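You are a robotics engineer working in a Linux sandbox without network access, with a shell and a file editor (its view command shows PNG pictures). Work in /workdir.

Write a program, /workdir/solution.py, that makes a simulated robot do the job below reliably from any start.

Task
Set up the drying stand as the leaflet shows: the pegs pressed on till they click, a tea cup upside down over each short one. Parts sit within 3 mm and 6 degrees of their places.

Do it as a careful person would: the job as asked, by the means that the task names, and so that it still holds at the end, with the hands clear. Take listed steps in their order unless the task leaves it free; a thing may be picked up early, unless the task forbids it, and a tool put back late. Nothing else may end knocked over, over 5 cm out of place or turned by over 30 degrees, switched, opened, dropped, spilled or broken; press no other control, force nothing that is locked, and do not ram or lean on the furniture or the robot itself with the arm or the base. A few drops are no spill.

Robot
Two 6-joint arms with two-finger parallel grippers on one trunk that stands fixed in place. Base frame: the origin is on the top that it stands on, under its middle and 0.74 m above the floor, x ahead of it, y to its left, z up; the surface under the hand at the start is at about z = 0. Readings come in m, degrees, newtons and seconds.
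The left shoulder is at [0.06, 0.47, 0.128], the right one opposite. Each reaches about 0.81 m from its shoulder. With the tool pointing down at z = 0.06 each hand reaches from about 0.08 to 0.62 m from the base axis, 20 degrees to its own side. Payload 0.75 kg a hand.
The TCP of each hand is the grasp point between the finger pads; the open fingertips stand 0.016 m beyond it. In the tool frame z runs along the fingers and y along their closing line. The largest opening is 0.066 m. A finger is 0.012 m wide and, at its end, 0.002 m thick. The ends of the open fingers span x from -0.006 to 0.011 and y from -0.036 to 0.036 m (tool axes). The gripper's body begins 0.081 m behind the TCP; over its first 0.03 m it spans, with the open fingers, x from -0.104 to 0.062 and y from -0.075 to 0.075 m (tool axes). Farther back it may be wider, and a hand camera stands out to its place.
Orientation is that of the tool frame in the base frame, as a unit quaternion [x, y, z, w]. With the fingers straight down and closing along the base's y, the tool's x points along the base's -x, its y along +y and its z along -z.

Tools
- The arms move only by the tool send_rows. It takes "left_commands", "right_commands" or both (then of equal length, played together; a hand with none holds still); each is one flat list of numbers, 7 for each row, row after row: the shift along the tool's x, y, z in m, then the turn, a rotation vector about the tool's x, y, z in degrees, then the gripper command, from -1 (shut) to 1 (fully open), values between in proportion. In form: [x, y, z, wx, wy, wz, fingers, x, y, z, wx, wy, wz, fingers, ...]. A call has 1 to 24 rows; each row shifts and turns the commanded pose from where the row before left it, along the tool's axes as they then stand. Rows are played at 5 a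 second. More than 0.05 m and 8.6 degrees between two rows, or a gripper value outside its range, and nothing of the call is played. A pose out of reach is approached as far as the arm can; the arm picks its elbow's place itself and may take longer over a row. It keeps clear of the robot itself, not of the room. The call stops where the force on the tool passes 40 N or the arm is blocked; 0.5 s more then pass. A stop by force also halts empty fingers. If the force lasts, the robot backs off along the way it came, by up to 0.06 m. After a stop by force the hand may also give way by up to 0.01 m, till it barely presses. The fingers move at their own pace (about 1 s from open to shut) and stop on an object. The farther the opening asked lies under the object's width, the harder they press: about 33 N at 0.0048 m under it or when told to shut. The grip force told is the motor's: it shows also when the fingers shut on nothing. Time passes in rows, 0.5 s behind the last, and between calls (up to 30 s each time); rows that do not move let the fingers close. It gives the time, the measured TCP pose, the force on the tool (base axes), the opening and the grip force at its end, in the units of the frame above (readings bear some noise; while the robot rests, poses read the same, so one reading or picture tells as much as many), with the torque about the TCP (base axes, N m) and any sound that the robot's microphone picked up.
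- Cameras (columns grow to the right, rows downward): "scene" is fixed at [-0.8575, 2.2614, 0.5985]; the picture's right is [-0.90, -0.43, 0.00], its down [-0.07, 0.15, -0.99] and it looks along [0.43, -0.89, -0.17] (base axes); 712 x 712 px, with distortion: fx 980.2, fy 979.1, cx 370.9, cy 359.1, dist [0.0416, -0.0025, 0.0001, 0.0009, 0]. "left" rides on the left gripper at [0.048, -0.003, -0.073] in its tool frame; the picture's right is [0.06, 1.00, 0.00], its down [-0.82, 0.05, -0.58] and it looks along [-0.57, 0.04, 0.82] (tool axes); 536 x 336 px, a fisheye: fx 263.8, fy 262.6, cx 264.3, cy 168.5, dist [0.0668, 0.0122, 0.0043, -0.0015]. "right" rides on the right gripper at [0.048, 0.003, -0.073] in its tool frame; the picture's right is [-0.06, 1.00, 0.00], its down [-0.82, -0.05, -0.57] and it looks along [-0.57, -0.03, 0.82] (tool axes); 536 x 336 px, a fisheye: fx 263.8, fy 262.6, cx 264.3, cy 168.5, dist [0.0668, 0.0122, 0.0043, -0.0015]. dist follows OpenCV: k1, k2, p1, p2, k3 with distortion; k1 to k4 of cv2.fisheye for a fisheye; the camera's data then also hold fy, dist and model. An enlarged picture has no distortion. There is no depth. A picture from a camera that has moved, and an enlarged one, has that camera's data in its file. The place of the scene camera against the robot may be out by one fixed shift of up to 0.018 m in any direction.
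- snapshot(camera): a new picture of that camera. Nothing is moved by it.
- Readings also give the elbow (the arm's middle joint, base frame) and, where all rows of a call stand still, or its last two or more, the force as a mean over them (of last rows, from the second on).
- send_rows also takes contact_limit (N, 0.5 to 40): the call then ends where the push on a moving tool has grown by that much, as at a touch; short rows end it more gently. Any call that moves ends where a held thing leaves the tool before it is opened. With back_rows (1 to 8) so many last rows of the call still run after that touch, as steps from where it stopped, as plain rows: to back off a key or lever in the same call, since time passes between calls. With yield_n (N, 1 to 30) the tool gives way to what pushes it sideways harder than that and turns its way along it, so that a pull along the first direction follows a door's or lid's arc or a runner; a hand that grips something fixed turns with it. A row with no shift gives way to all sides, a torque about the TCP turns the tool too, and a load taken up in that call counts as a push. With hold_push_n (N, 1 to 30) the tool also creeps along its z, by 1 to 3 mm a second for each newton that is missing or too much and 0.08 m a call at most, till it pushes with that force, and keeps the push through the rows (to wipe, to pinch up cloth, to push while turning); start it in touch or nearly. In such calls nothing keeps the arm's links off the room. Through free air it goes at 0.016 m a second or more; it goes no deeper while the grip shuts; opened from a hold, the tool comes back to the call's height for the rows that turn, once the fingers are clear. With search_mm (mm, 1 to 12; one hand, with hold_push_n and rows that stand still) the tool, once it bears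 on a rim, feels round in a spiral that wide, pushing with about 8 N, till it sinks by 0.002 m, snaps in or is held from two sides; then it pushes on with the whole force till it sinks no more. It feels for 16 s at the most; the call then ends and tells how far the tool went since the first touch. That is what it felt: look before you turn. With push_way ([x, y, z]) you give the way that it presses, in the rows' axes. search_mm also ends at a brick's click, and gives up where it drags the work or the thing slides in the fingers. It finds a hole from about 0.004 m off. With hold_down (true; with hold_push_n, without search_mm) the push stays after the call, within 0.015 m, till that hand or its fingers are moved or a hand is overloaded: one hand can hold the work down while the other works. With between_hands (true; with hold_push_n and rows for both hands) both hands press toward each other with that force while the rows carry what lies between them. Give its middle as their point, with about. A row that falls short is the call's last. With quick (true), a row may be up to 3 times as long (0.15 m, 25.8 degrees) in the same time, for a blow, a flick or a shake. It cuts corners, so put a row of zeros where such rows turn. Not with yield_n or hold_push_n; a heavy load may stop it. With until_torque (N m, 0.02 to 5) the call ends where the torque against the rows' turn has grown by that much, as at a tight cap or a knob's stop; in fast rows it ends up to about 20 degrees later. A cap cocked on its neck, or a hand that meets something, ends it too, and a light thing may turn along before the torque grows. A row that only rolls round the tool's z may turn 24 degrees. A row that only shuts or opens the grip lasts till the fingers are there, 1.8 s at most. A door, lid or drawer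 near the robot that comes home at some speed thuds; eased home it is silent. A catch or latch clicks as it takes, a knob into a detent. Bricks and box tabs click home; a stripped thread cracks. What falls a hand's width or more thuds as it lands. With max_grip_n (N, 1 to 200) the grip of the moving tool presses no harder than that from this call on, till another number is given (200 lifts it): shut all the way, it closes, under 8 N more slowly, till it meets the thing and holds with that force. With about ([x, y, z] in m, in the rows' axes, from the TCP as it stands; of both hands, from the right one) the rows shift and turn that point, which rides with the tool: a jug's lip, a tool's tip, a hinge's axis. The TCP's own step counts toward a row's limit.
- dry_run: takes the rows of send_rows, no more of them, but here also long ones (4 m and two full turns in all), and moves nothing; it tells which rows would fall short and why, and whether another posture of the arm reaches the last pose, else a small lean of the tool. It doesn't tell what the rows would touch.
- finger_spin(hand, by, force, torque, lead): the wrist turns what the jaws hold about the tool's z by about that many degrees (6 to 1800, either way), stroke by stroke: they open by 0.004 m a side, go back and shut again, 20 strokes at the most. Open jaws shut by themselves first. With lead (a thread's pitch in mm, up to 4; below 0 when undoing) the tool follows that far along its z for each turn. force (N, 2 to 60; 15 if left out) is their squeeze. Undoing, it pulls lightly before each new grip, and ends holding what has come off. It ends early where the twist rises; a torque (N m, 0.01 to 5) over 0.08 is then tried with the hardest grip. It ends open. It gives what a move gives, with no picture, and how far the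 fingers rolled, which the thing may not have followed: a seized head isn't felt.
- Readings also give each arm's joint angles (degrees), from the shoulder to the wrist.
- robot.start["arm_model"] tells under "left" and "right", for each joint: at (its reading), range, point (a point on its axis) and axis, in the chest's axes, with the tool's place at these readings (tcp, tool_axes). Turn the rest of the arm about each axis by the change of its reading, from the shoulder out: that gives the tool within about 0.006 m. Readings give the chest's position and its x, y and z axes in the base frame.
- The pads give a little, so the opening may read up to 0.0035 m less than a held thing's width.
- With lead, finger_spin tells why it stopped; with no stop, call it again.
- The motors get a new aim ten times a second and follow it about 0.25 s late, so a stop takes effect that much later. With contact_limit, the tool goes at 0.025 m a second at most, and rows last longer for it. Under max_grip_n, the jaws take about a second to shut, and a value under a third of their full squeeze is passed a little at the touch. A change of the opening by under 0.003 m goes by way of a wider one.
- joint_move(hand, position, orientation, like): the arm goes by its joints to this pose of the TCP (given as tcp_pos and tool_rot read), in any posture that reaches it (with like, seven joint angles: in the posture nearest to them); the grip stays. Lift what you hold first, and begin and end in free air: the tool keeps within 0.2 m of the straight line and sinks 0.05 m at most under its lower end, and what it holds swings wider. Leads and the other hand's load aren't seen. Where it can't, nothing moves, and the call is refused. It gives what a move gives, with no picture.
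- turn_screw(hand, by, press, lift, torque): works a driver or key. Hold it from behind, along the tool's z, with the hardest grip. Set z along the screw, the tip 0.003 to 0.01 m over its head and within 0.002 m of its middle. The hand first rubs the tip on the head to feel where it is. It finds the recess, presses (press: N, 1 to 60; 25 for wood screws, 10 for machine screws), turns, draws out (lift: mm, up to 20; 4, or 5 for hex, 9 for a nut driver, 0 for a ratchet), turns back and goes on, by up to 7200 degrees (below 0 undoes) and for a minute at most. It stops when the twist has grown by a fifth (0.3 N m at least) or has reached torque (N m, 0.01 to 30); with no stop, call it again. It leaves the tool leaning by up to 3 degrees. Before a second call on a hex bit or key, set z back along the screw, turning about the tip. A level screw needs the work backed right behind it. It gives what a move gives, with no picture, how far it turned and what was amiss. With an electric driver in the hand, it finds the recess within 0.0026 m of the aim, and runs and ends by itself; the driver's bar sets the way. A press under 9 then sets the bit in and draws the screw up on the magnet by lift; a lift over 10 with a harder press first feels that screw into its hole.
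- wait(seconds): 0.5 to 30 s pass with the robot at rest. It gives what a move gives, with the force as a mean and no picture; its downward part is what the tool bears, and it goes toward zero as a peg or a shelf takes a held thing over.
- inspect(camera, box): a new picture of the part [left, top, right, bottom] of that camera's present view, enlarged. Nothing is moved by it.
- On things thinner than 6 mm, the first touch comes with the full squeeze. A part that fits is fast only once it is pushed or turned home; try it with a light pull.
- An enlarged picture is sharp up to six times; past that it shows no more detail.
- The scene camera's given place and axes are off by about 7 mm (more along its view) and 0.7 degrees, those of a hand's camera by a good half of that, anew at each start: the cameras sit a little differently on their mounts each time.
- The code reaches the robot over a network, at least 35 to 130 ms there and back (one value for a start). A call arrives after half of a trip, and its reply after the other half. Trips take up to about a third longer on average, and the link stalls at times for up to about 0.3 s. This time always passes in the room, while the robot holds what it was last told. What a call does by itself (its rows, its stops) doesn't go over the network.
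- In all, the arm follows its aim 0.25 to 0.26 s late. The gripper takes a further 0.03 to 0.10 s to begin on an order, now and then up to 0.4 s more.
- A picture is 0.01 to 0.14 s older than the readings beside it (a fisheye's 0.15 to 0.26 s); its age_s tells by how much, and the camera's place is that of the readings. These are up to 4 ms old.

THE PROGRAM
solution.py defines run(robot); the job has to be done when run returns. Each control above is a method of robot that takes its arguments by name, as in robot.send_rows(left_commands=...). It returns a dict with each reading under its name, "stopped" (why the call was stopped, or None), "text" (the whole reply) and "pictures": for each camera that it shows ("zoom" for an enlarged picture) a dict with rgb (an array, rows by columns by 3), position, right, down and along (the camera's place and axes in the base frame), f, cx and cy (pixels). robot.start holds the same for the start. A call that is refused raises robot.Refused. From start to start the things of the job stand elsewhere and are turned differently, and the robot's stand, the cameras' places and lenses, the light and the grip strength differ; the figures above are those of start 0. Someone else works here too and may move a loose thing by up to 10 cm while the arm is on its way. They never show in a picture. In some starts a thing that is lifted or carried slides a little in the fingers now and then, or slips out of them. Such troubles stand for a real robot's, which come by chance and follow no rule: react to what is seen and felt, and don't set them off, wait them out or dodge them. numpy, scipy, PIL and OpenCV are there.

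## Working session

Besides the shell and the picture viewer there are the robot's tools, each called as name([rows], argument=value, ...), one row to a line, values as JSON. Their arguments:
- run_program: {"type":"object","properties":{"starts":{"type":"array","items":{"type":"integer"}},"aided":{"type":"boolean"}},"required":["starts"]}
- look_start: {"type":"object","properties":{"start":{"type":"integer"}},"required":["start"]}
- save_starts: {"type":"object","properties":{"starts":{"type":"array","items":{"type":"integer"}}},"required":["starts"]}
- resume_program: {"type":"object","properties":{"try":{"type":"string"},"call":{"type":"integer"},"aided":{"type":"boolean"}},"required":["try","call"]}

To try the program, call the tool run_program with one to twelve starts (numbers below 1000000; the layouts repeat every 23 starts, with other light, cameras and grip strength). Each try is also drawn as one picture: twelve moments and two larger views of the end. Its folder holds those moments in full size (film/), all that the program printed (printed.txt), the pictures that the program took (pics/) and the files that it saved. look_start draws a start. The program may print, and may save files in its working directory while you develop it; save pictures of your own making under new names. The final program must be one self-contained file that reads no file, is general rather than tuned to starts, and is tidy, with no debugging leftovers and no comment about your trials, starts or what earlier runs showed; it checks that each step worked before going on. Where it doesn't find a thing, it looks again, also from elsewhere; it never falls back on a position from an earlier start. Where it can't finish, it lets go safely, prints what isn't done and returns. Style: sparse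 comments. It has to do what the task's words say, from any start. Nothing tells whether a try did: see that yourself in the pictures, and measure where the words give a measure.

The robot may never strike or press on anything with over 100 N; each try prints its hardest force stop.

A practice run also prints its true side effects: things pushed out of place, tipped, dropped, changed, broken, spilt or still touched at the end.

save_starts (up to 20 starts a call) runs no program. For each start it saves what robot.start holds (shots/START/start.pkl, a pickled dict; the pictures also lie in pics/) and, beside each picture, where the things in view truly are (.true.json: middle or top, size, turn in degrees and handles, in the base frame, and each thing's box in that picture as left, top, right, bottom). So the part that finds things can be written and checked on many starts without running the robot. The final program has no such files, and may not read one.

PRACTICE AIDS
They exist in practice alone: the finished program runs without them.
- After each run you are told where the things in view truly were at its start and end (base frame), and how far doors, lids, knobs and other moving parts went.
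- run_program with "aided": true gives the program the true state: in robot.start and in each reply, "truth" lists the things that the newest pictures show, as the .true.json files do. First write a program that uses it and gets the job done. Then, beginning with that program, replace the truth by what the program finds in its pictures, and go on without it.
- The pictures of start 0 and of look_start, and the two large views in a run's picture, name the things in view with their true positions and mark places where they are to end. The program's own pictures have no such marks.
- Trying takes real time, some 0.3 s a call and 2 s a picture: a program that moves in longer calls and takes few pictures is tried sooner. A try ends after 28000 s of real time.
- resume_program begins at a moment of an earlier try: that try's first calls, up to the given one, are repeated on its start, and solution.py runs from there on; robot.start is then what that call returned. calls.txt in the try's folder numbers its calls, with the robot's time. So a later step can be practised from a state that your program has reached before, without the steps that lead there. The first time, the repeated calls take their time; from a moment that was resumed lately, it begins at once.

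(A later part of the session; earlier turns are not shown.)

```bash
cd /workdir; cat src/10_geometry.py src/20_view.py src/25_hand.py
```

```text
import copy
from collections import namedtuple
from contextlib import suppress
from functools import lru_cache
from itertools import permutations

import cv2
import numpy as np
from scipy.spatial.transform import Rotation

MM = 0.001
DEG = np.pi / 180
UP = np.array([0.0, 0.0, 1.0])
HANDS = ("left", "right")


def rot(vector):
    return cv2.Rodrigues(np.asarray(vector, float))[0]


def rotvec(matrix):
    return Rotation.from_matrix(matrix).as_rotvec()


def rot_x(a):
    c, s = np.cos(a), np.sin(a)
    return np.array([[1, 0, 0], [0, c, -s], [0, s, c]])


def rot_y(a):
    c, s = np.cos(a), np.sin(a)
    return np.array([[c, 0, s], [0, 1, 0], [-s, 0, c]])


def rot_z(a):
    c, s = np.cos(a), np.sin(a)
    return np.array([[c, -s, 0], [s, c, 0], [0, 0, 1]])


def wrap(angle, period=2 * np.pi):
    return (angle + period / 2) % period - period / 2


def norm(v):
    return float(np.linalg.norm(v))


class Pose:
    def __init__(self, p=(0, 0, 0), R=None):
        self.p = np.array(p, float)
        self.R = np.eye(3) if R is None else R

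    def __mul__(self, other):
        return Pose(self.p + self.R @ other.p, self.R @ other.R)

    def __call__(self, points):
        return np.asarray(points) @ self.R.T + self.p

    def inv(self):
        return Pose(-self.R.T @ self.p, self.R.T)

    def moved(self, x=0.0, y=0.0, z=0.0):
        return Pose(self.p + (x, y, z), self.R)

    def plus(self, d):
        return Pose(self.p + d[:3], rot(d[3:]) @ self.R)

    def minus(self, other):
        return np.r_[self.p - other.p, rotvec(self.R @ other.R.T)]

    @property
    def yaw(self):
        return np.arctan2(self.R[1, 0], self.R[0, 0])

    @property
    def tilt(self):
        return np.arccos(np.clip(self.R[2, 2], -1, 1))


def standing(x, y, yaw=0.0, z=0.0):
    return Pose((x, y, z), rot_z(yaw))


def tool_axes(heading, lean=0.0, roll=0.0):
    """Fingers down, the camera looking toward heading, the tips leaning that way."""
    return rot_z(heading) @ rot_y(-lean) @ rot_x(roll) @ np.diag([-1.0, 1.0, -1.0])


# ---------------------------------------------------------------- kinematics

UPPER_ARM = np.array([0.05955, 0.0, 0.3])
FOREARM = 0.3
WRIST_TO_TCP = 0.1997
LINK_TO_TOOL = np.array([[0, 0, 1.0], [0, 1, 0], [-1, 0, 0]])
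FULL_REACH = norm(UPPER_ARM) + FOREARM


def chain(shoulder, q):
    """The tool's pose, and a point on and the direction of each joint's axis."""
    waist = rot_z(q[0])
    upper = waist @ rot_y(q[1])
    fore = upper @ rot_y(q[2])
    elbow = shoulder + upper @ UPPER_ARM
    wrist = elbow + fore[:, 0] * FOREARM
    hand = fore @ rot_x(q[3]) @ rot_y(q[4])
    tool = Pose(wrist + hand[:, 0] * WRIST_TO_TCP, hand @ rot_x(q[5]) @ LINK_TO_TOOL)
    points = np.array([shoulder, shoulder, elbow, wrist, wrist, wrist])
    axes = np.array([UP, upper[:, 1], upper[:, 1], fore[:, 0], hand[:, 1], hand[:, 0]])
    return tool, points, axes


def stretch(shoulder, tool):
    return norm(tool.p - tool.R[:, 2] * WRIST_TO_TCP - shoulder)


def joints_for(shoulder, tool):
    link = tool.R @ LINK_TO_TOOL.T
    w = tool.p - link[:, 0] * WRIST_TO_TCP - shoulder
    a, r = norm(UPPER_ARM), np.hypot(w[0], w[1])
    d = min(norm(w), FULL_REACH - 1e-5)
    rise = np.arctan2(w[2], r) + np.arccos(np.clip((a * a + d * d - FOREARM**2) / (2 * a * d), -1, 1))
    q0 = np.arctan2(w[1], w[0])
    q1 = np.arctan2(UPPER_ARM[2], UPPER_ARM[0]) - rise
    q2 = -np.arctan2(w[2] - a * np.sin(rise), r - a * np.cos(rise)) - q1
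    m = (rot_z(q0) @ rot_y(q1 + q2)).T @ link
    return np.array([q0, q1, q2, np.arctan2(m[1, 0], -m[2, 0]),
                     np.arccos(np.clip(m[0, 0], -1, 1)), np.arctan2(m[0, 1], m[0, 2])])


# ------------------------------------------------------------------ pictures

WOOD = np.array([130.0, 110.0, 80.0])


def white_balance(pictures):
    """Channel gains that give the table top its usual colour."""
    f = np.vstack([p["rgb"][::2, ::2].reshape(-1, 3) for p in pictures]).astype("f4")
    r, g, b = f.T
    wood = f[(r > 1.3 * b) & (r > 45) & (g < r) & (g > 1.1 * b) & (r < 1.5 * g)]
    if len(wood) < 200:
        return np.ones(3)
    return WOOD / (np.median(wood / wood[:, 1:2], 0) * np.median(wood[:, 1]))


def camera_reading(picture):
    axes = np.array([picture["right"], picture["down"], picture["along"]], float).T
    return Pose(picture["position"], Rotation.from_matrix(axes).as_matrix())


def sample(image, uv):
    uv = uv.astype("f4")
    flat = uv.ndim == 2
    out = cv2.remap(image, uv[None] if flat else uv, None, cv2.INTER_LINEAR, borderMode=cv2.BORDER_REPLICATE)
    return out[0] if flat else out


def ramp(x, zero, one):
    return np.clip((x - zero) / (one - zero), 0, 1)


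class View:
    """A white-balanced picture with its lens and the camera's pose."""

    def __init__(self, picture, gain, pose):
        self.rgb = (picture["rgb"] * gain).astype("f4")
        self.size = np.array(self.rgb.shape[1::-1])
        self.focal = np.array([picture["f"], picture.get("fy", picture["f"])])
        self.centre = np.array([picture["cx"], picture["cy"]])
        self.fisheye = picture.get("model") == "fisheye"
        self.k = np.array(picture["dist"], float) if self.fisheye else None
        self.pose = pose
        self.hidden = np.zeros(self.rgb.shape[:2], np.uint8)
        self.unmasked = None

    def _bend(self, t):
        s, k = t * t, self.k
        return 1 + s * (k[0] + s * (k[1] + s * (k[2] + s * k[3])))

    def lens(self, q):
        if self.fisheye:
            r = np.hypot(q[..., 0], q[..., 1]) + 1e-12
            t = np.minimum(np.arctan2(r, q[..., 2]), 1.6)
            return q[..., :2] * (t * self._bend(t) / r)[..., None] * self.focal + self.centre
        return q[..., :2] / np.maximum(q[..., 2:], 1e-3) * self.focal + self.centre

    def project(self, points):
        return self.lens((points - self.pose.p) @ self.pose.R)

    def rays(self, uv):
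        m = (np.asarray(uv, float) - self.centre) / self.focal
        t = r = np.linalg.norm(m, axis=-1, keepdims=True) + 1e-12
        if not self.fisheye:
            return np.concatenate([m, np.ones_like(r)], -1) @ self.pose.R.T
        for _ in range(12):
            t = r / self._bend(t)
        return np.concatenate([m / r * np.sin(t), np.cos(t)], -1) @ self.pose.R.T

    def on_level(self, uv, z):
        d = self.rays(uv)
        return self.pose.p + d * ((z - self.pose.p[2]) / np.minimum(d[..., 2:], -1e-6))

    def inside(self, uv, margin=2):
        return ((uv > margin) & (uv < self.size - 1 - margin)).all(-1)

    def visible(self, uv, margin=2):
        return self.inside(uv, margin) & (sample(self.hidden, uv) == 0)

    def paint(self, pieces, pose, grow=0, onto=None):
        """Mask of convex pieces standing at pose."""
        mask = np.zeros_like(self.hidden)
        to_camera = self.pose.inv() * pose
        for piece in pieces:
            q = to_camera(piece)
            if q[:, 2].max() < 0.01:
                continue
            ring = q[hull_of(q)[0]]
            steps = np.linspace(0, 1, 7 if len(ring) < 24 else 2)[:-1, None]
            line = ring[:, None] + (np.roll(ring, -1, 0) - ring)[:, None] * steps
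            uv = np.clip(self.lens(line.reshape(-1, 3)), -20000, 20000)
            cv2.fillPoly(mask, [np.round(uv * 8).astype(np.int32)], 1, shift=3)
        if grow:
            mask = cv2.dilate(mask, np.ones((2 * grow + 1, 2 * grow + 1), np.uint8))
        return mask if onto is None else mask | onto

    def without(self, things):
        """The same picture with those things masked."""
        view = copy.copy(self)
        view.unmasked = self.unmasked or self
        for thing in things:
            if self.inside(self.project(thing.pose.p), -150):
                view.hidden = self.paint(thing.kind.cover, thing.pose, 2, view.hidden)
        return view

    def colour(self, name):
        return colour_map(self.unmasked or self, name)


@lru_cache(maxsize=28)
def colour_map(view, name):
    """How much each pixel looks like that material, from 0 to 1."""
    r, g, b = cv2.split(cv2.GaussianBlur(view.rgb, (0, 0), 0.7) + 3)
    if name == "gray":
        return (r + g + b) / 3
    red, blue = np.log(r / g), np.log(b / g)
    return MATERIALS[name](cold=blue - red, green=-red - 0.6 * blue - 0.025, blue=blue, light=g)


MATERIALS = {
    "green": lambda cold, green, blue, light: (
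        ramp(green, 0.05, 0.13) * ramp(green, 0.5, 0.4) * ramp(blue, -0.03, -0.09) * ramp(light, 25, 38)),
    "teal": lambda cold, green, blue, light: ramp(green, 0.2, 0.45) * ramp(blue, 0.2, 0.1) * ramp(light, 18, 28),
    "glossy teal": lambda cold, green, blue, light: ramp(green, 0.07, 0.22) * ramp(blue, 0.12, 0.04) * ramp(light, 18, 28),
    "orange": lambda cold, green, blue, light: ramp(cold, -0.75, -1.05) * ramp(light, 12, 20),
    "white": lambda cold, green, blue, light: (
        ramp(cold, -0.3, -0.15) * ramp(green, 0.13, 0.07) * ramp(light, 40, 55)
        * np.maximum(ramp(cold, 0.14, 0.08), ramp(light, 100, 125))),
    "pale": lambda cold, green, blue, light: (
        ramp(cold, -0.42, -0.24) * ramp(green, 0.13, 0.07) * ramp(light, 30, 45)
        * np.maximum(ramp(cold, 0.16, 0.1), ramp(light, 100, 125))),
    "stone": lambda cold, green, blue, light: (
        ramp(cold, -0.12, 0.05) * ramp(green, 0.25, 0.15) * ramp(light, 24, 34) * ramp(light, 125, 105)),
    "wood": lambda cold, green, blue, light: (
        ramp(cold, -0.2, -0.32) * ramp(green, 0.13, 0.07) * ramp(cold, -1.0, -0.8) * ramp(light, 25, 35)),
    "other": lambda **pixels: 1 - MATERIALS["wood"](**pixels),
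}


def hull_of(q, toward=None):
    """Indices of the outline of camera-frame points, and all of them on a plane that faces the camera."""
    z = q.mean(0) if toward is None else toward
    z = z / norm(z)
    x = np.array([z[2], 0, -z[0]]) / (np.hypot(z[0], z[2]) + 1e-9)
    y = np.array([z[1] * x[2], z[2] * x[0] - z[0] * x[2], -z[1] * x[0]])
    flat = np.stack([q @ x, q @ y], -1) / np.maximum(q @ z, 1e-3)[:, None]
    return cv2.convexHull(flat.astype("f4"), returnPoints=False)[:, 0], flat


def outline(pieces, to_camera, count):
    """Points on the silhouette of a union of convex pieces, with their tangents."""
    toward = to_camera(np.vstack(pieces).mean(0))
    rings = []
    for piece in pieces:
        index, flat = hull_of(to_camera(piece), toward)
        a = flat[index]
        edge = np.roll(a, -1, 0) - a
        rings.append((piece[index], a, edge, np.linalg.norm(edge, axis=1) + 1e-12))
    whole = np.vstack([ring[1] for ring in rings]).astype("f4")
    step = cv2.arcLength(cv2.convexHull(whole), True) / count
    points, tangents = [], []
    for i, (corner, a, edge, length) in enumerate(rings):
        ends = np.cumsum(length)
        s = np.arange(step / 2, ends[-1], step)
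        k = np.searchsorted(ends, s)
        t = (1 - (ends[k] - s) / length[k])[:, None]
        out = edge[k][:, ::-1] * (1, -1) / length[k, None]
        probe = a[k] + edge[k] * t + out * step * 0.05
        free = np.ones(len(s), bool)
        for j, (_, b, other, _) in enumerate(rings):
            if j != i:
                d = probe[:, None] - b
                free &= (other[:, 0] * d[..., 1] - other[:, 1] * d[..., 0]).min(1) < 0
        along = (np.roll(corner, -1, 0) - corner)[k]
        points.append((corner[k] + along * t)[free])
        tangents.append((along / np.linalg.norm(along, axis=1, keepdims=True))[free])
    return np.vstack(points), np.vstack(tangents)


def edge_frames(view, to_camera, points, tangents):
    """Pixels of edge points, with the edge's direction and its outward normal there."""
    uv = view.lens(to_camera(points))
    t = view.lens(to_camera(points + tangents * 1e-4)) - uv
    t /= np.linalg.norm(t, axis=1, keepdims=True) + 1e-12
    return uv, t, t[:, ::-1] * (1, -1)


def profiles(image, uv, t, n, offsets):
    line = uv[:, None] + n[:, None] * offsets[..., None]
    return sum(sample(image, line + t[:, None] * k) for k in (-1, 0, 1)) / 3


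def best_peak(score, offsets):
    i = np.clip(score.argmax(1), 1, score.shape[1] - 2)
    rows = np.arange(len(score))
    a, b, c = score[rows, i - 1], score[rows, i], score[rows, i + 1]
    fine = np.clip(0.5 * (a - c) / np.minimum(a - 2 * b + c, -1e-6), -1, 1)
    return offsets[i] + fine * (offsets[1] - offsets[0]), np.where((b >= a) & (b >= c), b, 0)


def rim_marks(view, to_camera, points, normals, reach):
    """Where thin white rims show in a picture: model points, pixels and normals."""
    offsets = np.arange(-reach, reach + 0.01, 0.5)[None]
    gray = view.colour("gray")
    uv, t, n = edge_frames(view, to_camera, points, np.cross(UP, normals))
    width = np.abs(((view.lens(to_camera(points + normals * 0.003)) - uv) * n).sum(1))
    width = np.maximum(width, 2.5)[:, None]
    top = sum(profiles(gray, uv, t, n, offsets + width * k) for k in (-0.2, 0, 0.2)) / 3
    a, b = (profiles(gray, uv, t, n, offsets + width * k) for k in (-0.9, 0.9))
    shift, height = best_peak(top - (a + b) / 2, offsets[0])
    at = uv + n * shift[:, None]
    sides = np.maximum(sample(gray, at + n * width), sample(gray, at - n * width))
    good = (height > 14) & (sample(gray, at) > sides + 8) & view.visible(at, 4) & (sample(view.colour("white"), at) > 0.5)
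    return points[good], at[good], n[good]


def solve_pose(residuals, pose, prior, prior_info, rounds=4):
    """Robust Gauss-Newton on a pose; residuals come in standard deviations."""
    for _ in range(rounds):
        r = residuals(pose)
        jac = np.array([residuals(pose.plus(d)) - r for d in np.eye(6) * 1e-6]).T / 1e-6
        w = 1 / (1 + (r / 1.5) ** 2)
        info = jac.T @ (jac * w[:, None])
        pose = pose.plus(-np.linalg.solve(info + prior_info, jac.T @ (w * r) + prior_info @ pose.minus(prior)))
    return pose, info, residuals(pose)


def spread(*sigmas):
    return np.diag(1 / np.square(np.array(sigmas, float)))


# ------------------------------------------------------------------ the hand

FULL_OPENING = 0.066
# Cross-sections of a finger: z, x from, x to, y from and y to beyond half the opening, in mm.
FINGER = [(15, -2.5, 9, 0, 2.5), (-42, -19, 21, 4, 34)]
FINGER_ROOT = [(-41, -19, 21, 4, 42), (-48, -22, 28.5, 4, 42), (-62, -26, 30, 5, 42), (-81, -30, 22, 6, 42)]


def section_corners(sections, opening, side):
    return np.array([(x * MM, side * (opening / 2 + y * MM), z * MM)
                     for z, x0, x1, y0, y1 in sections for x in (x0, x1) for y in (y0, y1)])


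def finger_pieces(opening):
    return [section_corners(s, opening, side) for s in (FINGER, FINGER_ROOT) for side in (1, -1)]


@lru_cache(maxsize=16)
def finger_points(opening):
    """Points over both fingers' surfaces, closer together toward the tips."""
    tip, base = np.array(FINGER, float)
    sections = [tip + (base - tip) * t for t in (0, 0.1, 0.2, 0.33, 0.47, 0.62, 0.8)] + FINGER_ROOT
    points = [(x * MM, opening / 2 + y * MM, z * MM) for z, x0, x1, y0, y1 in sections
              for x in (x0, (x0 + x1) / 2, x1) for y in (y0, (y0 + y1) / 2, y1)]
    return np.vstack([points, np.multiply(points, (1, -1, 1))])


def lattice(*axes):
    return np.stack(np.meshgrid(*axes, indexing="ij"), -1).reshape(-1, len(axes))


BODY_POINTS = np.vstack([
    lattice(np.linspace(-0.104, 0.062, 9), np.linspace(-0.075, 0.075, 8), [-0.081]),
    lattice(np.linspace(-0.104, 0.062, 5), [-0.08, -0.03, 0.03, 0.08], [-0.11, -0.14]),
    lattice([0.04, 0.065], [-0.022, 0, 0.022], [-0.062]),
    lattice([-0.045, 0.045], [-0.04, 0.04], [-0.18, -0.22])])
```

```bash
cd /workdir; cat src/30_slab.py src/40_calibration.py src/45_parts.py src/46_boxes.py src/47_finding.py src/48_room.py
```

```text
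# ------------------------------------------------------------------ the slab

SLAB_HALF = (0.09, 0.16)
SLAB_TOP = 0.02
SLAB_ROUND = 0.003
FRAME_TOP = 0.0277
STUD_TOP = 0.032
STUDS = [(0.048, 0.117 - 0.078 * i) for i in range(4)]
TALL_STUD = (-0.042, -0.122)
HOOP_FRAMES = [(-0.042, 0.128 - 0.036 * i) for i in range(4)]
HOLDER_FRAME = (-0.042, -0.046)
FRAMES = [(*c, 0.035, 0.011) for c in HOOP_FRAMES] + [(*HOLDER_FRAME, 0.038, 0.031)]


def rectangle(x, y, a, b, z, step, inset):
    """Points along a rectangle's sides and their outward normals."""
    points, normals = [], []
    for s in (1, -1):
        for t in np.linspace(inset - a, a - inset, 2 + int(2 * (a - inset) / step)):
            points.append((x + t, y + s * b, z))
            normals.append((0, s, 0))
        for t in np.linspace(inset - b, b - inset, 2 + int(2 * (b - inset) / step)):
            points.append((x + s * a, y + t, z))
            normals.append((s, 0, 0))
    return np.array(points), np.array(normals, float)


RIMS, RIM_NORMALS = (np.vstack(v) for v in zip(*(rectangle(*f, FRAME_TOP, 0.007, 0.007) for f in FRAMES)))
EDGES, EDGE_NORMALS = rectangle(0, 0, *np.subtract(SLAB_HALF, SLAB_ROUND), 0.015, 0.006, 0.008)


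def spot_slab(view):
    """A rough pose of the slab from the pattern of its white frames, and how well it matches."""
    cell = 0.002
    xs, ys = np.arange(0.1, 0.7, cell), np.arange(-0.55, 0.3, cell)
    grid = np.stack(np.broadcast_arrays(xs[:, None], ys[None], FRAME_TOP), -1)
    uv = view.project(grid)
    seen = view.visible(uv)
    gray = sample(view.colour("gray"), uv)
    stone = cv2.blur(sample(view.colour("stone"), uv) * seen, (11, 11))
    ridge = ramp(gray - cv2.morphologyEx(gray, cv2.MORPH_OPEN, np.ones((5, 5))), 5, 45) * seen * (stone > 0.3)
    ridge = cv2.GaussianBlur(ridge.astype("f4"), (0, 0), 1)
    wood = (sample(view.colour("wood"), uv) * seen).astype("f4")
    signs = np.array([(1, 1), (1, -1), (-1, -1), (-1, 1)])
    best = (-np.inf,)
    for yaw in np.arange(-21, 22, 3) * DEG:
        for scale in (0.94, 1.0, 1.06):
            def corners(x, y, a, b):
                p = (signs * (a, b) + (x, y)) @ rot_z(yaw)[:2, :2].T * scale / cell
                return [np.round((p[:, ::-1] + (100, 75)) * 16).astype(np.int32)]
            lines, body = np.zeros((2, 150, 200), "f4")
            for frame in FRAMES:
                cv2.polylines(lines, corners(*frame), True, 1, 1, shift=4)
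            cv2.fillPoly(body, corners(0, 0, *SLAB_HALF), 1, shift=4)
            lines = cv2.GaussianBlur(lines, (0, 0), 1)
            lines -= cv2.GaussianBlur(lines, (0, 0), 4)
            score = (cv2.matchTemplate(ridge, lines, cv2.TM_CCORR) / scale
                     - 0.01 * cv2.matchTemplate(wood, body, cv2.TM_CCORR))
            _, top, _, (j, i) = cv2.minMaxLoc(score)
            if top > best[0]:
                best = (top, standing(xs[i + 75], ys[j + 100], yaw), scale)
    top, slab, scale = best
    seen_at = view.project(slab(RIMS * (scale, scale, 1)))
    keep = view.inside(seen_at)
    start = slab.inv() * view.pose
    camera = solve_pose(lambda c: (view.lens(c.inv()(RIMS[keep])) - seen_at[keep]).ravel() / 10, start, start,
                        spread(1, 1, 1, 0.03, 0.03, 0.03))[0]
    return camera, top


def slab_marks(view, camera, reach):
    """The frames' rims and the slab's far edges in the picture: model points, pixels and normals."""
    to_camera = camera.inv()
    offsets = np.arange(-reach, reach + 0.01, 0.5)[None]
    ray = EDGES - camera.p
    ahead = (ray * EDGE_NORMALS).sum(1, keepdims=True)
    touch = EDGE_NORMALS * -ray[:, 2:] + UP * ahead
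    points = EDGES + SLAB_ROUND * touch / np.linalg.norm(touch, axis=1, keepdims=True)
    uv, t, n = edge_frames(view, to_camera, points, np.cross(EDGE_NORMALS, UP))
    n *= np.sign(((view.lens(to_camera(points + EDGE_NORMALS * 1e-3)) - uv) * n).sum(1, keepdims=True))
    warm = view.rgb[..., 0] - 0.5 * view.rgb[..., 2]
    shift, height = best_peak(profiles(warm, uv, t, n, offsets + 1) - profiles(warm, uv, t, n, offsets - 1), offsets[0])
    at = uv + n * shift[:, None]
    good = ((height > 6) & (ahead[:, 0] > 0.005) & view.visible(at, 5)
            & (sample(view.colour("stone"), at - 4 * n) > 0.5) & (sample(view.colour("wood"), at + 3.5 * n) > 0.5))
    rims = rim_marks(view, to_camera, RIMS, RIM_NORMALS, reach)
    return [np.vstack(v) for v in zip(rims, (points[good], at[good], n[good]))]


def track_slab(view, prior, prior_info, reaches=(6, 4, 2.5, 2)):
    """The camera's pose in the slab's frame, the picture's information on it and the number of marks that fit."""
    camera, info, fitting = prior, np.zeros((6, 6)), 0
    for reach in reaches:
        points, at, n = slab_marks(view, camera, reach)
        if len(points) < 8:
            return prior, np.zeros((6, 6)), 0
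        sigma = max(0.4, reach / 5)
        camera, info, r = solve_pose(lambda c: ((view.lens(c.inv()(points)) - at) * n).sum(1) / sigma,
                                     camera, prior, prior_info, 3)
        fitting = int((np.abs(r) < 1.5).sum())
    return camera, info, fitting


# --------------------------------------------------------------- calibration

ARM_SPREAD = np.r_[np.array([2, 1, 1, 3, 3, 3]) * DEG, [3 * MM] * 3, [0.4 * DEG] * 3,
                   1 * MM, 1 * MM, 1.5 * MM, 0.25 * DEG, 0.25 * DEG]
READING_NOISE = np.diag(np.square([0.25 * MM] * 3 + [0.06 * DEG] * 3))


class Kinematics:
    """One arm's true geometry: joint zeros, the camera's mount and the seat of its base."""

    def __init__(self, shoulder, mount):
        self.shoulder = shoulder
        self.given_mount = mount
        self.set(np.zeros(len(ARM_SPREAD)))

    def set(self, errors):
        self.errors = errors
        self.zeros = errors[:6]
        self.mount = self.given_mount.plus(errors[6:12])
        tip = rot((*errors[15:17], 0))
        self.base = Pose(self.shoulder + errors[12:15] - tip @ self.shoulder, tip)

    def tool(self, q):
        return self.base * chain(self.shoulder, q + self.zeros)[0]

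    def camera(self, q):
        return self.tool(q) * self.mount

    def joints(self, tool):
        return joints_for(self.shoulder, self.base.inv() * tool) - self.zeros

    def joints_of(self, picture):
        return joints_for(self.shoulder, camera_reading(picture) * self.given_mount.inv())


class Calibration:
    """Fits both arms' errors and the slab's pose to the hand cameras' sightings of the slab."""

    def __init__(self, kinematics):
        self.kinematics = kinematics
        self.sightings = []
        self.slab = None

    def add(self, hand, q, camera, info):
        if self.slab is None:
            rough = self.kinematics[hand].camera(q) * camera.inv()
            self.slab = standing(*rough.p[:2], rough.yaw)
        self.sightings.append((hand, q, camera, np.linalg.inv(np.linalg.inv(info + np.eye(6)) + READING_NOISE)))

    def _set(self, x):
        n = len(ARM_SPREAD)
        for i, hand in enumerate(HANDS):
            self.kinematics[hand].set(x[i * n:(i + 1) * n])
        self.slab = standing(*x[-3:])

    def _misfits(self, x):
        self._set(x)
        to_slab = self.slab.inv()
        return np.array([(to_slab * self.kinematics[hand].camera(q)).minus(camera)
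                         for hand, q, camera, _ in self.sightings])

    def solve(self):
        """Returns each sighting's misfit as a chi-square."""
        x = np.r_[(*(self.kinematics[hand].errors for hand in HANDS), self.slab.p[:2], self.slab.yaw)]
        prior = np.diag(np.r_[np.tile(ARM_SPREAD, 2) ** -2, 0, 0, 0])
        weights = np.array([s[3] for s in self.sightings])
        for softness in (1e6, 1e4, 300, 30, 30):
            r = self._misfits(x)
            jac = np.stack([self._misfits(x + d) - r for d in np.eye(len(x)) * 1e-6], -1) / 1e-6
            chi = np.einsum("ni,nij,nj->n", r, weights, r)
            weighted = np.einsum("nik,nij->nkj", jac, weights / (1 + chi / softness)[:, None, None])
            normal = np.einsum("nkj,njl->kl", weighted, jac) + prior
            x = x - np.linalg.solve(normal, np.einsum("nkj,nj->k", weighted, r) + prior @ x)
        r = self._misfits(x)
        return np.einsum("ni,nij,nj->n", r, weights, r)


class HandView(View):
    """A hand camera's picture, placed by the arm's joint angles, with the fingers masked."""

    def __init__(self, picture, gain, hand, kinematics, q, opening):
        super().__init__(picture, gain, None)
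        self.hand, self.kinematics, self.q, self.opening = hand, kinematics, q, opening
        self.aimed = chain(kinematics.shoulder, q)[0] * kinematics.given_mount
        self.aimed = self.aimed.inv() * camera_reading(picture)
        self.place()

    def place(self):
        self.tool = self.kinematics.tool(self.q)
        self.pose = self.tool * self.kinematics.mount * self.aimed
        self.hidden = self.paint(finger_pieces(self.opening), self.tool, 2 + int(self.focal[0] / 200))


def calibrate(views, kinematics):
    """Sets the arms' errors; returns the slab's pose and how many pictures of each hand agree with it."""
    fit = Calibration(kinematics)
    for hand in HANDS:
        spotted = sorted(((*spot_slab(view), view) for view in views if view.hand == hand), key=lambda s: -s[1])
        for camera, score, view in spotted[:5]:
            camera, info, marks = track_slab(view, camera, spread(*[0.03] * 3, *[0.1] * 3))
            if score > max(35, 0.55 * spotted[0][1]) and marks > 80:
                fit.add(hand, view.q, camera, info)
    for reaches in ((6, 4, 2.5, 2), (4, 2.5, 2), (2.5, 2), None):
        if not fit.sightings:
            return None, dict.fromkeys(HANDS, 0)
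        misfits = fit.solve()
        for view in views:
            view.place()
        if reaches is None:
            return fit.slab, {hand: sum(s[0] == hand and m < 60 for s, m in zip(fit.sightings, misfits)) for hand in HANDS}
        fit.sightings = []
        for view in views:
            camera, info, marks = track_slab(view, fit.slab.inv() * view.pose, spread(*[0.01] * 3, *[0.03] * 3), reaches)
            if marks > 70:
                fit.add(view.hand, view.q, camera, info)


# ------------------------------------------------------------------ the parts

def turned(*profile):
    """A convex body of revolution from (radius, height) pairs in mm."""
    a = np.linspace(0, 2 * np.pi, 48, endpoint=False)
    return np.vstack([np.c_[r * np.cos(a), r * np.sin(a), np.full(len(a), z)] for r, z in profile]) * MM


def block(a, b, low, high, corner, bevel):
    """A box with rounded upright corners and bevelled edges, from half sizes and heights in mm."""
    angle = np.linspace(0, np.pi / 2, 5)
    rings = [(low, bevel), (low + 0.3 * bevel, 0.3 * bevel), (low + bevel, 0),
             (high - bevel, 0), (high - 0.3 * bevel, 0.3 * bevel), (high, bevel)]
    return np.array([(sx * (a - corner + (corner - less) * np.cos(t)), sy * (b - corner + (corner - less) * np.sin(t)), z)
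                     for z, less in rings for sx in (1, -1) for sy in (1, -1) for t in angle]) * MM


def plate(thickness, *profile):
    """An upright plate from (half width, height) pairs in mm."""
    return np.array([(sx * a, sy * thickness / 2, z) for a, z in profile for sx in (1, -1) for sy in (1, -1)]) * MM


def rod(a, b, radius):
    return np.vstack([np.add(end, radius * np.vstack([np.eye(3), -np.eye(3)])) for end in (a, b)]) * MM


class Kind:
    """A sort of thing: its colour, the convex pieces that show it, and upright boxes (mm) that hold it."""

    def __init__(self, name, material, pieces, boxes, core, period=0.0, foot=0.0, count=1):
        self.name, self.material, self.pieces = name, material, pieces
        self.cover = self.seated = pieces
        self.boxes = np.array(boxes) * MM
        self.core = UP * core * MM
        self.period, self.foot, self.count = period, foot, count
        self.height = self.boxes[:, 3].max()
        ring = np.array([(np.cos(t), np.sin(t)) for t in np.arange(12) * 30 * DEG]).round(6)
        lows = [0, *self.boxes[:-1, 3]]
        self.points = np.array([(*(np.sign(d) * (a - corner, b - corner) + d * corner), z)
                                for (a, b, corner, top), low in zip(self.boxes, lows)
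                                for z in np.linspace(low, top, 2 + int((top - low) / 0.025)) for d in ring])


def peg_kind(name, material, height, rim, count):
    pieces = [turned((19.7, rim), (19.7, 2.7), (11, 11)), turned((10, 11), (7, 17)), turned((7, 11), (7, height - 5), (4, height))]
    return Kind(name, material, pieces, [(19.5, 19.5, 19.5, 5), (15, 15, 15, 13), (8, 8, 8, height)], 6, count=count)


PEG = peg_kind("short peg", "white", 48, 1.0, 4)
TALL_PEG = peg_kind("tall peg", "orange", 110, 0, 1)
CUP = Kind("cup", "green", [turned((27, 0), (26, 20), (24.5, 36), (22.3, 51.5), (18, 60))],
           [(27, 27, 27, 36), (24.5, 24.5, 24.5, 60)], 30, count=4)
HOOP = Kind("hoop", "teal", [block(32, 8, 0, 12, 2, 1)], [(32, 8, 2, 12), (25.5, 2.5, 2.5, 75)], 7, np.pi, count=4)
HOLDER = Kind("spoon holder", "pale", [block(35, 28, 0, 70, 6, 1.8)], [(35, 28, 6, 70)], 35, np.pi)
DIVIDER = Kind("divider", "glossy teal",
               [plate(3, (20.3, 0), (24.3, 4), (24.3, 66)), plate(3, (18, 60), (18, 83), (16.5, 86.5), (13, 88))],
               [(24.3, 1.5, 1.5, 66), (18, 1.5, 1.5, 88)], 45, np.pi, foot=0.006)
WIRE = [(-23, 0, 12), (-23, 0, 58), (-15, 0, 70), (0, 0, 73), (15, 0, 70), (23, 0, 58), (23, 0, 12)]
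HOOP.cover = HOOP.pieces + [rod(a, b, 3) for a, b in zip(WIRE, WIRE[1:])]
HOOP.seated = [block(32, 8, 9, 12, 2, 1)]
HOLDER.seated = [block(35, 28, 12, 70, 6, 1.8)]
DIVIDER.seated = [plate(3, (18, 68), (18, 83), (16.5, 86.5), (13, 88))]
KINDS = (CUP, TALL_PEG, HOOP, DIVIDER, HOLDER, PEG)


class Thing:
    def __init__(self, kind, pose):
        self.kind, self.pose = kind, pose
        self.place = None


def part_marks(view, pieces, material, pose, reach):
    """Where a part's outline shows in a picture: model points, pixels, normals, and how many were in sight."""
    to_camera = view.pose.inv() * pose
    points, tangents = outline(pieces, to_camera, 140)
    uv, t, n = edge_frames(view, to_camera, points, tangents)
    seen = view.visible(uv, 3)
    if seen.sum() < 4:
        return np.zeros((0, 3)), np.zeros((0, 2)), np.zeros((0, 2)), 0
    points, uv, t, n = points[seen], uv[seen], t[seen], n[seen]
    scale = view.focal[0] / norm(to_camera(points.mean(0)))
    reach = max(1.5, reach * scale)
    offsets = np.arange(-reach - 0.5, reach + 0.6, 0.5)[None]
    likeness = view.colour(material)
    step = np.linalg.norm(profiles(view.rgb, uv, t, n, offsets + 0.8) - profiles(view.rgb, uv, t, n, offsets - 0.8), axis=2)
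    inner, outer = (profiles(likeness, uv, t, n, offsets + k)
                    for k in (-max(2, 1.2 * MM * scale), max(2.5, 0.8 * MM * scale)))
    gate = ramp(inner - outer, 0.1, 0.6)
    shift, height = best_peak(step * gate * (1 - 0.3 * (offsets / reach) ** 2), offsets[0])
    at = uv + n * shift[:, None]
    good = (height > 5) & view.visible(at, 3)
    return points[good], at[good], n[good], len(points)


def fit_part(views, pieces, material, prior, prior_info, reaches=(4 * MM, 2 * MM, MM)):
    """A part's pose from its outlines, their information on it, and per view the marks that fit and those in sight."""
    pose, info, tally = prior, np.zeros((6, 6)), np.zeros((len(views), 2))
    for reach in reaches:
        marks = [part_marks(view, pieces, material, pose, reach) for view in views]
        if sum(len(m[0]) for m in marks) < 8:
            return prior, np.zeros((6, 6)), np.array([(0, m[3]) for m in marks]).reshape(-1, 2)
        sigmas = [max(0.5, max(reach / 4, 0.3 * MM) * view.focal[0] / norm(view.pose.p - pose.p)) for view in views]

        def misfit(p):
            return np.concatenate([((view.project(p(points)) - at) * n).sum(1) / sigma
                                   for view, (points, at, n, _), sigma in zip(views, marks, sigmas)])
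        pose, info, r = solve_pose(misfit, pose, prior, prior_info, 3)
        each = np.split(np.abs(r) < 2, np.cumsum([len(m[0]) for m in marks])[:-1])
        tally = np.array([(e.sum(), m[3]) for e, m in zip(each, marks)])
    return pose, info, tally


ON_TABLE = spread(0.02, 0.02, 0.03 * MM, 0.02 * DEG, 0.02 * DEG, 0.5)


# ------------------------------------------------------------------ obstacles
# An obstacle is an upright box with round corners: x, y, yaw, half length, half width, corner, top, slope of the top.

HOLDER_WALLS = np.array([(0, 0, 35, 28, 55), (33.5, 0, 1.5, 28, 70), (-33.5, 0, 1.5, 28, 70),
                         (0, 25, 35, 3, 70), (0, -25, 35, 3, 70)]) * MM


def boxes_of(kind, pose):
    if pose.tilt < 10 * DEG and kind is HOLDER:
        return np.array([(*pose((x, y, 0))[:2], pose.yaw, a, b, 0, pose.p[2] + top, 0) for x, y, a, b, top in HOLDER_WALLS])
    if pose.tilt < 10 * DEG:
        return np.array([(*pose.p[:2], pose.yaw, a, b, corner, pose.p[2] + top, 0) for a, b, corner, top in kind.boxes])
    points = pose(kind.points)
    return box_round(points[:, :2], points[:, 2].max())


def box_round(points, top, corner=0.0):
    centre, size, angle = cv2.minAreaRect(points.astype("f4"))
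    half = np.divide(size, 2)
    return np.array([(*centre, angle * DEG, *half, min(corner, *half), top, 0)])


def clearance(boxes, points, each=False):
    """Each point's distance from the nearest box, or from each."""
    x, y, yaw, a, b, corner, top, slope = np.asarray(boxes, "f4").T[:, :, None]
    px, py, pz = np.asarray(points, "f4").T
    c, s = np.cos(yaw), np.sin(yaw)
    along = (px - x) * c + (py - y) * s
    u, v = np.abs(along) - a + corner, np.abs((py - y) * c - (px - x) * s) - b + corner
    side = np.hypot(np.maximum(u, 0), np.maximum(v, 0)) + np.minimum(np.maximum(u, v), 0) - corner
    over = (pz - top - slope * along) / np.hypot(1, slope)
    apart = np.where((side > 0) & (over > 0) & (slope == 0), np.hypot(side, over), np.maximum(side, over))
    return apart if each else apart.min(0)


# ------------------------------------------------------------- finding things

CELL = 0.004
TABLE = np.array([(-0.04, -0.8), (0.8, 0.6)])
CELLS = lattice(*(np.arange(a, b, CELL) for a, b in TABLE.T))
FLOOR = np.c_[CELLS, np.zeros(len(CELLS))]
CELLS_SHAPE = tuple(len(np.unique(c)) for c in CELLS.T)


def likeness_map(views, material, z):
    """For each cell of the table, the share of the pictures that show that material at height z; and their number."""
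    points = np.c_[CELLS, np.full(len(CELLS), z)].astype("f4")
    total, weight = np.zeros((2, *CELLS_SHAPE), "f4")
    for view in views:
        ray = (points - view.pose.p.astype("f4")).reshape(*CELLS_SHAPE, 3)
        uv = view.lens(ray @ view.pose.R.astype("f4"))
        w = view.visible(uv) * ramp(np.hypot(ray[..., 0], ray[..., 1]), 0.55, 0.3)
        total += sample(view.colour(material), uv) * w
        weight += w
    return total / (weight + 0.1), weight


def views_of(views, point, most=7):
    sees = [v for v in views if norm(v.pose.p - point) < 0.55 and v.visible(v.project(point[None]), 5)[0]]
    return sorted(sees, key=lambda v: norm(v.pose.p - point))[:most]


def match(views, kind, rest, place, span=0.015):
    """The pose near place whose outlines best part the thing's colour from the rest, and that contrast."""
    period = kind.period if rest.tilt < 0.1 else 2 * np.pi
    steps = np.arange(-span, span + 1e-6, 0.003)
    shifts = lattice(steps, steps, [0])
    maps = [(cv2.dilate(v.colour(kind.material), np.ones((3, 3))), v.colour(kind.material)) for v in views]
    best = (0.0, standing(*place) * rest)
    for yaw in np.arange(0, period or 1e-6, 12 * DEG):
        pose = standing(*place, yaw) * rest
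        total, count = np.zeros((2, len(shifts)))
        for view, (grown, plain) in zip(views, maps):
            to_camera = view.pose.inv() * pose
            points, tangents = outline(kind.pieces, to_camera, 40)
            n = edge_frames(view, to_camera, points, tangents)[2] * view.focal[0] * 0.003 / norm(to_camera.p)
            uv = view.project(pose(points) + shifts[:, None])
            seen = view.visible(uv + n)
            total += ((sample(grown, uv - 0.6 * n) - sample(plain, uv + 1.2 * n)) * seen).sum(1)
            count += seen.sum(1)
        score = total / (count + 15)
        if score.max() > best[0]:
            best = (score.max(), pose.moved(*shifts[score.argmax()]))
    return best


def find(views, kind, rest, allowed, count):
    """Up to count things of a kind that lie on the table as rest says, among the allowed cells: (quality, pose)."""
    corners = rest(np.vstack(kind.pieces))
    z = rest(kind.core)[2]
    likely = likeness_map(views, kind.material, z)[0] ** 2 * allowed.reshape(CELLS_SHAPE)
    size = np.clip(np.ptp(corners[:, :2], axis=0).max() / 6 / CELL, 1.5, 3)
    found, open_cells = [], allowed.copy()
    for _ in range(count + 7):
        peaks = cv2.GaussianBlur(likely, (0, 0), size).ravel() * open_cells
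        if len(found) == count or peaks.max() < 0.04:
            break
        place = CELLS[peaks.argmax()]
        near = views_of(views, np.r_[place, z])
        contrast, pose = match(near, kind, rest, place)
        if contrast > 0.2 and norm(pose.p[:2] - rest.p[:2] - place) > 0.013:
            contrast, pose = match(near, kind, rest, pose.p[:2] - rest.p[:2])
        pose, _, tally = fit_part(near, kind.pieces, kind.material, pose, ON_TABLE)
        quality = (contrast + tally[:, 0].sum() / (tally[:, 1].sum() + 40)) / 2
        open_cells &= np.linalg.norm(CELLS - place, axis=1) > 0.015
        if quality > 0.5 and all(norm(pose.p - other.p) > 0.015 for _, other in found):
            found.append((quality, pose))
            likely[(clearance(boxes_of(kind, pose), FLOOR) < 0.012).reshape(CELLS_SHAPE)] = 0
    return found


VERBOSE = False


# ------------------------------------------------------------------- the room

ROBOT_BOXES = np.array([(0, side * 0.47, 0, 0.168, 0.106, 0.085, 0.025, 0) for side in (1, -1)]
                       + [(0.06, side * 0.47, 0, 0.065, 0.065, 0.06, 0.17, 0) for side in (1, -1)]
                       + [(0, 0, 0, 0.058, 0.058, 0.058, 0.045, 0), (-0.015, 0, 0, 0.055, 0.04, 0.035, 0.7, 0)])
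LEAFLET_DEPTH, LEAFLET_HEIGHT = 0.146, 0.265
FOREIGN_HEIGHT = 0.115


def slab_boxes(slab):
    local = ([(0, 0, *SLAB_HALF, SLAB_ROUND, SLAB_TOP)] + [(x, y, a + 0.0015, b + 0.0015, 0.002, FRAME_TOP) for x, y, a, b in FRAMES]
             + [(*stud, 0.005, 0.005, 0.005, STUD_TOP) for stud in STUDS + [TALL_STUD]])
    return np.array([(*slab((x, y, 0))[:2], slab.yaw, *rest, 0) for x, y, *rest in local])


def patches(mask):
    count, labels = cv2.connectedComponents(mask.astype(np.uint8))
    return [CELLS[labels.ravel() == i] for i in range(1, count)]


def within(boxes, margin):
    return np.any([clearance([box], FLOOR) < margin for box in boxes], 0)


def leaflet_boxes(cells):
    """A leaflet that leans back from the front edge of its footprint."""
    ys = np.unique(cells[:, 1])
    front = np.array([cells[cells[:, 1] == y, 0].min() for y in ys]) - CELL / 2
    part = np.abs(front - np.median(front)) < 0.025
    part[:3] = part[-3:] = False
    yaw = -np.arctan(np.polyfit(ys[part], front[part], 1)[0]) if part.sum() > 25 else 0.0
    turned_cells = cells @ rot_z(yaw)[:2, :2]
    edge = np.median((np.c_[front, ys] @ rot_z(yaw)[:2, :2])[:, 0])
    middle, half = turned_cells[:, 1].min() + np.ptp(turned_cells[:, 1]) / 2, np.ptp(turned_cells[:, 1]) / 2 + CELL
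    d, h = LEAFLET_DEPTH / 2, LEAFLET_HEIGHT
    return [(*(rot_z(yaw) @ (edge + x, middle, 0))[:2], yaw, d, half, 0, top, slope)
            for x, top, slope in ((d, h / 2, h / LEAFLET_DEPTH), (3 * d, h, 0))]


def ground(views):
    """Which cells of the table are taken, and which are bare."""
    share, weight = likeness_map(views, "other", 0.003)
    taken = share * (weight + 0.1) / (weight + 1e-6) > 0.85
    return taken & (weight > 0.3), ~taken & (weight > 0.3)


def find_room(views, slab):
    """Boxes for the walls, the robot, the leaflets and other large things."""
    taken, bare = ground(views)
    xs, ys = (np.unique(c) for c in CELLS.T)
    back = xs[bare[:, (ys > -0.6) & (ys < 0.35)].mean(1) > 0.1].max()
    right = ys[bare[(xs > 0.15) & (xs < 0.65)].mean(0) > 0.2].min()
    boxes = [(back + 0.2, 0, 0, 0.2, 2, 0, 2, 0), (0, right - 0.2, 0, 2, 0.2, 0, 2, 0), *ROBOT_BOXES]
    taken &= ~within([*boxes, slab_boxes(slab)[0]], 0.008).reshape(CELLS_SHAPE)
    gapless = cv2.morphologyEx(taken.astype(np.uint8), cv2.MORPH_CLOSE, np.ones((3, 3)))
    for cells in patches(cv2.morphologyEx(gapless, cv2.MORPH_OPEN, np.ones((23, 23)), borderValue=0)):
        if cells[:, 0].max() > back - 0.1:
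            boxes += leaflet_boxes(cells)
        else:
            boxes += list(box_round(cells, FOREIGN_HEIGHT))
    return np.array(boxes)


def find_foreign(views, known):
    """Boxes for whatever else stands on the table. The chrome tap mirrors the wood: only its dome stands out."""
    open_cells = (~within(known, 0.012) & (CELLS[:, 0] > 0.03)).reshape(CELLS_SHAPE)
    boxes = [box_round(cells, LEAFLET_HEIGHT if np.ptp(cells[:, 0]) > 0.15 else FOREIGN_HEIGHT, 0.02)[0]
             for cells in patches(ground(views)[0] & open_cells) if len(cells) > 20]
    open_cells &= ~within([*known, *boxes], 0.015).reshape(CELLS_SHAPE) & (CELLS[:, 1] > 0.1).reshape(CELLS_SHAPE)
    domes = cv2.GaussianBlur((likeness_map(views, "other", 0.032)[0] * open_cells) ** 2, (0, 0), 1.5)
    if domes.max() > 0.4:
        x, y = CELLS[domes.argmax()]
        boxes += [(x, y, 0, 0.02, 0.02, 0.02, 0.04, 0), (x + 0.033, y, 0, 0.043, 0.013, 0.01, 0.156, 0)]
    return np.reshape(boxes, (-1, 8))


def stand_box(divider):
    return (*divider.p[:2], divider.yaw, 0.021, 0.026, 0.002, 0.021, 0)
```

```bash
cd /workdir; cat dev/trace.py dev/log.py build.py; ls runs | tail -15; ls runs/014_start54
```

```text
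import pickle as _pk
def show(d): return np.round(np.asarray(d)*([1e3]*3+[1/DEG]*3),1)
def _wrap(owner,name,before=None,after=None):
    f=getattr(owner,name) if owner else globals()[name]
    def g(*a,**k):
        if before: before(*a,**k)
        r=f(*a,**k)
        if after: after(r,*a,**k)
        return r
    if owner: setattr(owner,name,g)
    else: globals()[name]=g
_G={'goal':None,'tag':'','job':None,'n':0}
def _goal(tag):
    def b(arm,held,goal,*a,**k): _G['goal']=(held,goal); _G['tag']=tag; _step(arm)
    return b
def _nogoal(*a,**k): _G['goal']=None
def _step(arm):
    if _G['goal']:
        held,goal=_G['goal']; jac=arm.jacobian((arm.tool*held).p); lag=(sum(sag_and_play(arm.q))+arm.trim)[1]
        print('  ',_G['tag'],show((arm.tool*held).minus(goal)),'%.1f N'%((arm.aim[1]-arm.q[1]-lag)/(-jac[2,1]/STIFFNESS[1])),arm.reply.get('heard') or '')
def _sent(r,arm,*a,**k):
    _step(arm)
    if arm.reply.get('heard') and not _G['goal']: print(' HEARD',arm.reply['heard'],arm.reply['time_s'])
_wrap(Arm,'align',_goal('align'),_nogoal); _wrap(Arm,'lower',_goal('lower'),_nogoal); _wrap(Arm,'send',None,_sent)
_wrap(Arm,'sync',_nogoal)
_wrap(Arm,'fingers',None,lambda r,arm,gap: print(' fingers %.3f -> %.4f'%(gap,arm.opening)))
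_wrap(Job,'travel',None,lambda r,job,arm,goal,*a: print('  travel',arm.hand,show(arm.tool.minus(goal)),arm.reply['time_s']))
def _fit(r,views,pieces,material,prior,info,*a):
    if len(views)==1:
        v=views[0]
        with open('rec.pkl','ab') as f: _pk.dump((material,pieces,(prior.p,prior.R),(r[0].p,r[0].R),r[2],v.hand,v.q,v.opening),f)
        _G.setdefault('fits',[]).append(tuple(r[2][0].tolist()))
def _m0(e): _G['fits']=[]; _G['held']=e.held
def _m1(r,e):
    m=Pose(UP*e.grip.height); print(' inhand',show((e.held*m).minus(_G['held']*m)),str(_G['fits']).replace(', ','/').replace(')/(',' '),e.arm.opening)
_wrap(Errand,'measure',_m0,_m1)
_wrap(None,'fit_part',None,_fit)
_wrap(Table,'refit',None,lambda r,tb,views,t: print(' refit',t.kind.name,t.place,len(views),show(r[0].minus(t.pose)),'%.2f %d'%r[1:]))
_wrap(None,'plan',None,lambda r,*a: print(' PLAN',r[0].kind.name,r[1].arm.hand,'cost %.1f lean %.0f turn %.0f'%(r[1].cost,r[1].lean/DEG,r[1].grip.turn/DEG),np.round(r[0].pose.p,3),'tilt %.0f'%(r[0].pose.tilt/DEG),'->',r[2],np.round(r[1].target.p,3),r[1].arm.reply['time_s']))
_wrap(Errand,'enter',None,lambda r,e,seat: print(' entered' if r else 'MISSED '+e.kind.name,show((e.arm.tool*e.held).minus(seat)),e.arm.heard))
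def _tracked(r,view,camera,*a):
    if _G.get('sm'): print(' slab marks',r[2],'of',(view.visible(view.lens(camera.inv()(RIMS)),4)&(np.linalg.norm(RIMS-camera.p,axis=1)<0.35)).sum(),show(r[0].minus(camera)))
_wrap(None,'track_slab',None,_tracked)
_wrap(Table,'sight_slab',lambda *a:_G.update(sm=1),lambda r,*a:(_G.update(sm=0),print('  slab error',np.round(r[0][:2]*1e3,1),r[1])))
_wrap(Job,'__init__',lambda job,r:_G.update(job=job))
def _state(*a):
    job=_G['job']; tb=job.table
    if tb.slab is None: return
    s=dict(gains=job.gains,slab=(tb.slab.p,tb.slab.R),room=tb.room,foreign=tb.foreign,stand=tb.stand,things=[(t.kind.name,t.pose.p,t.pose.R,t.place) for t in tb.things],time=max(a.reply['time_s'] for a in job.arms),**{a.hand:a.kinematics.errors for a in job.arms})
    _pk.dump(s,open('state.pkl','wb'))
    with open('states.pkl','ab') as f: _pk.dump(s,f)
_wrap(Table,'update',_state,lambda r,tb,*a:(_state(),print(' SURVEY',[(t.kind.name[:5],t.place,*np.round(t.pose.p[:2],3).tolist()) for t in tb.things])))
_wrap(Job,'inspect',_state)
_wrap(Errand,'give_up',lambda e:(_nogoal(),_state(),print(' GIVE UP',e.arm.reply['time_s'],np.round(e.arm.tool.p,3),e.arm.opening,e.arm.reply['text'][:300].replace('\n',' '))))


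import pickle as _pickle, time as _time
class Recorder:
    def __init__(s, robot):
        s._r=robot; s.start=robot.start; s.Refused=robot.Refused; s._f=open('log.pkl','wb'); s._put('start',{},robot.start)
    def _put(s,name,kw,reply):
        _pickle.dump((name,kw,reply),s._f); s._f.flush()
    def __getattr__(s,name):
        def call(**kw):
            try: r=getattr(s._r,name)(**kw)
            except s.Refused as e:
                s._put(name,kw,str(e)); print('REFUSED',name,e); raise
            s._put(name,kw,r); return r
        return call
_run=run
def run(robot):
    import sys, contextlib, traceback
    t=_time.time()
    with open('trace.txt','w',buffering=1) as f, contextlib.redirect_stdout(f):
        try: _run(Recorder(robot))
        except BaseException: traceback.print_exc(file=f); raise
    print(''.join(l for l in open('trace.txt') if not l.startswith(' '))[-700:].strip())
    import resource; print('real %.0f s, cpu %.0f s, %d MB'%(_time.time()-t,_time.process_time(),resource.getrusage(0).ru_maxrss/1000))
import glob,sys
parts=[open(f).read() for f in sorted(glob.glob('/workdir/src/*.py'))]
parts+=[open(f).read() for f in sys.argv[1:]]
open('/workdir/solution.py','w').write(''.join(parts).rstrip()+'\n')
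013_start28
013_start29
013_start33
014_start46
014_start47
014_start53
014_start54
014_start55
014_start56
014_start57
014_start58
014_start60
014_start61
014_start62
014_start63
calls.txt
film
film.png
log.pkl
pics
printed.txt
rec.pkl
solution.py
state.pkl
states.pkl
trace.txt
```

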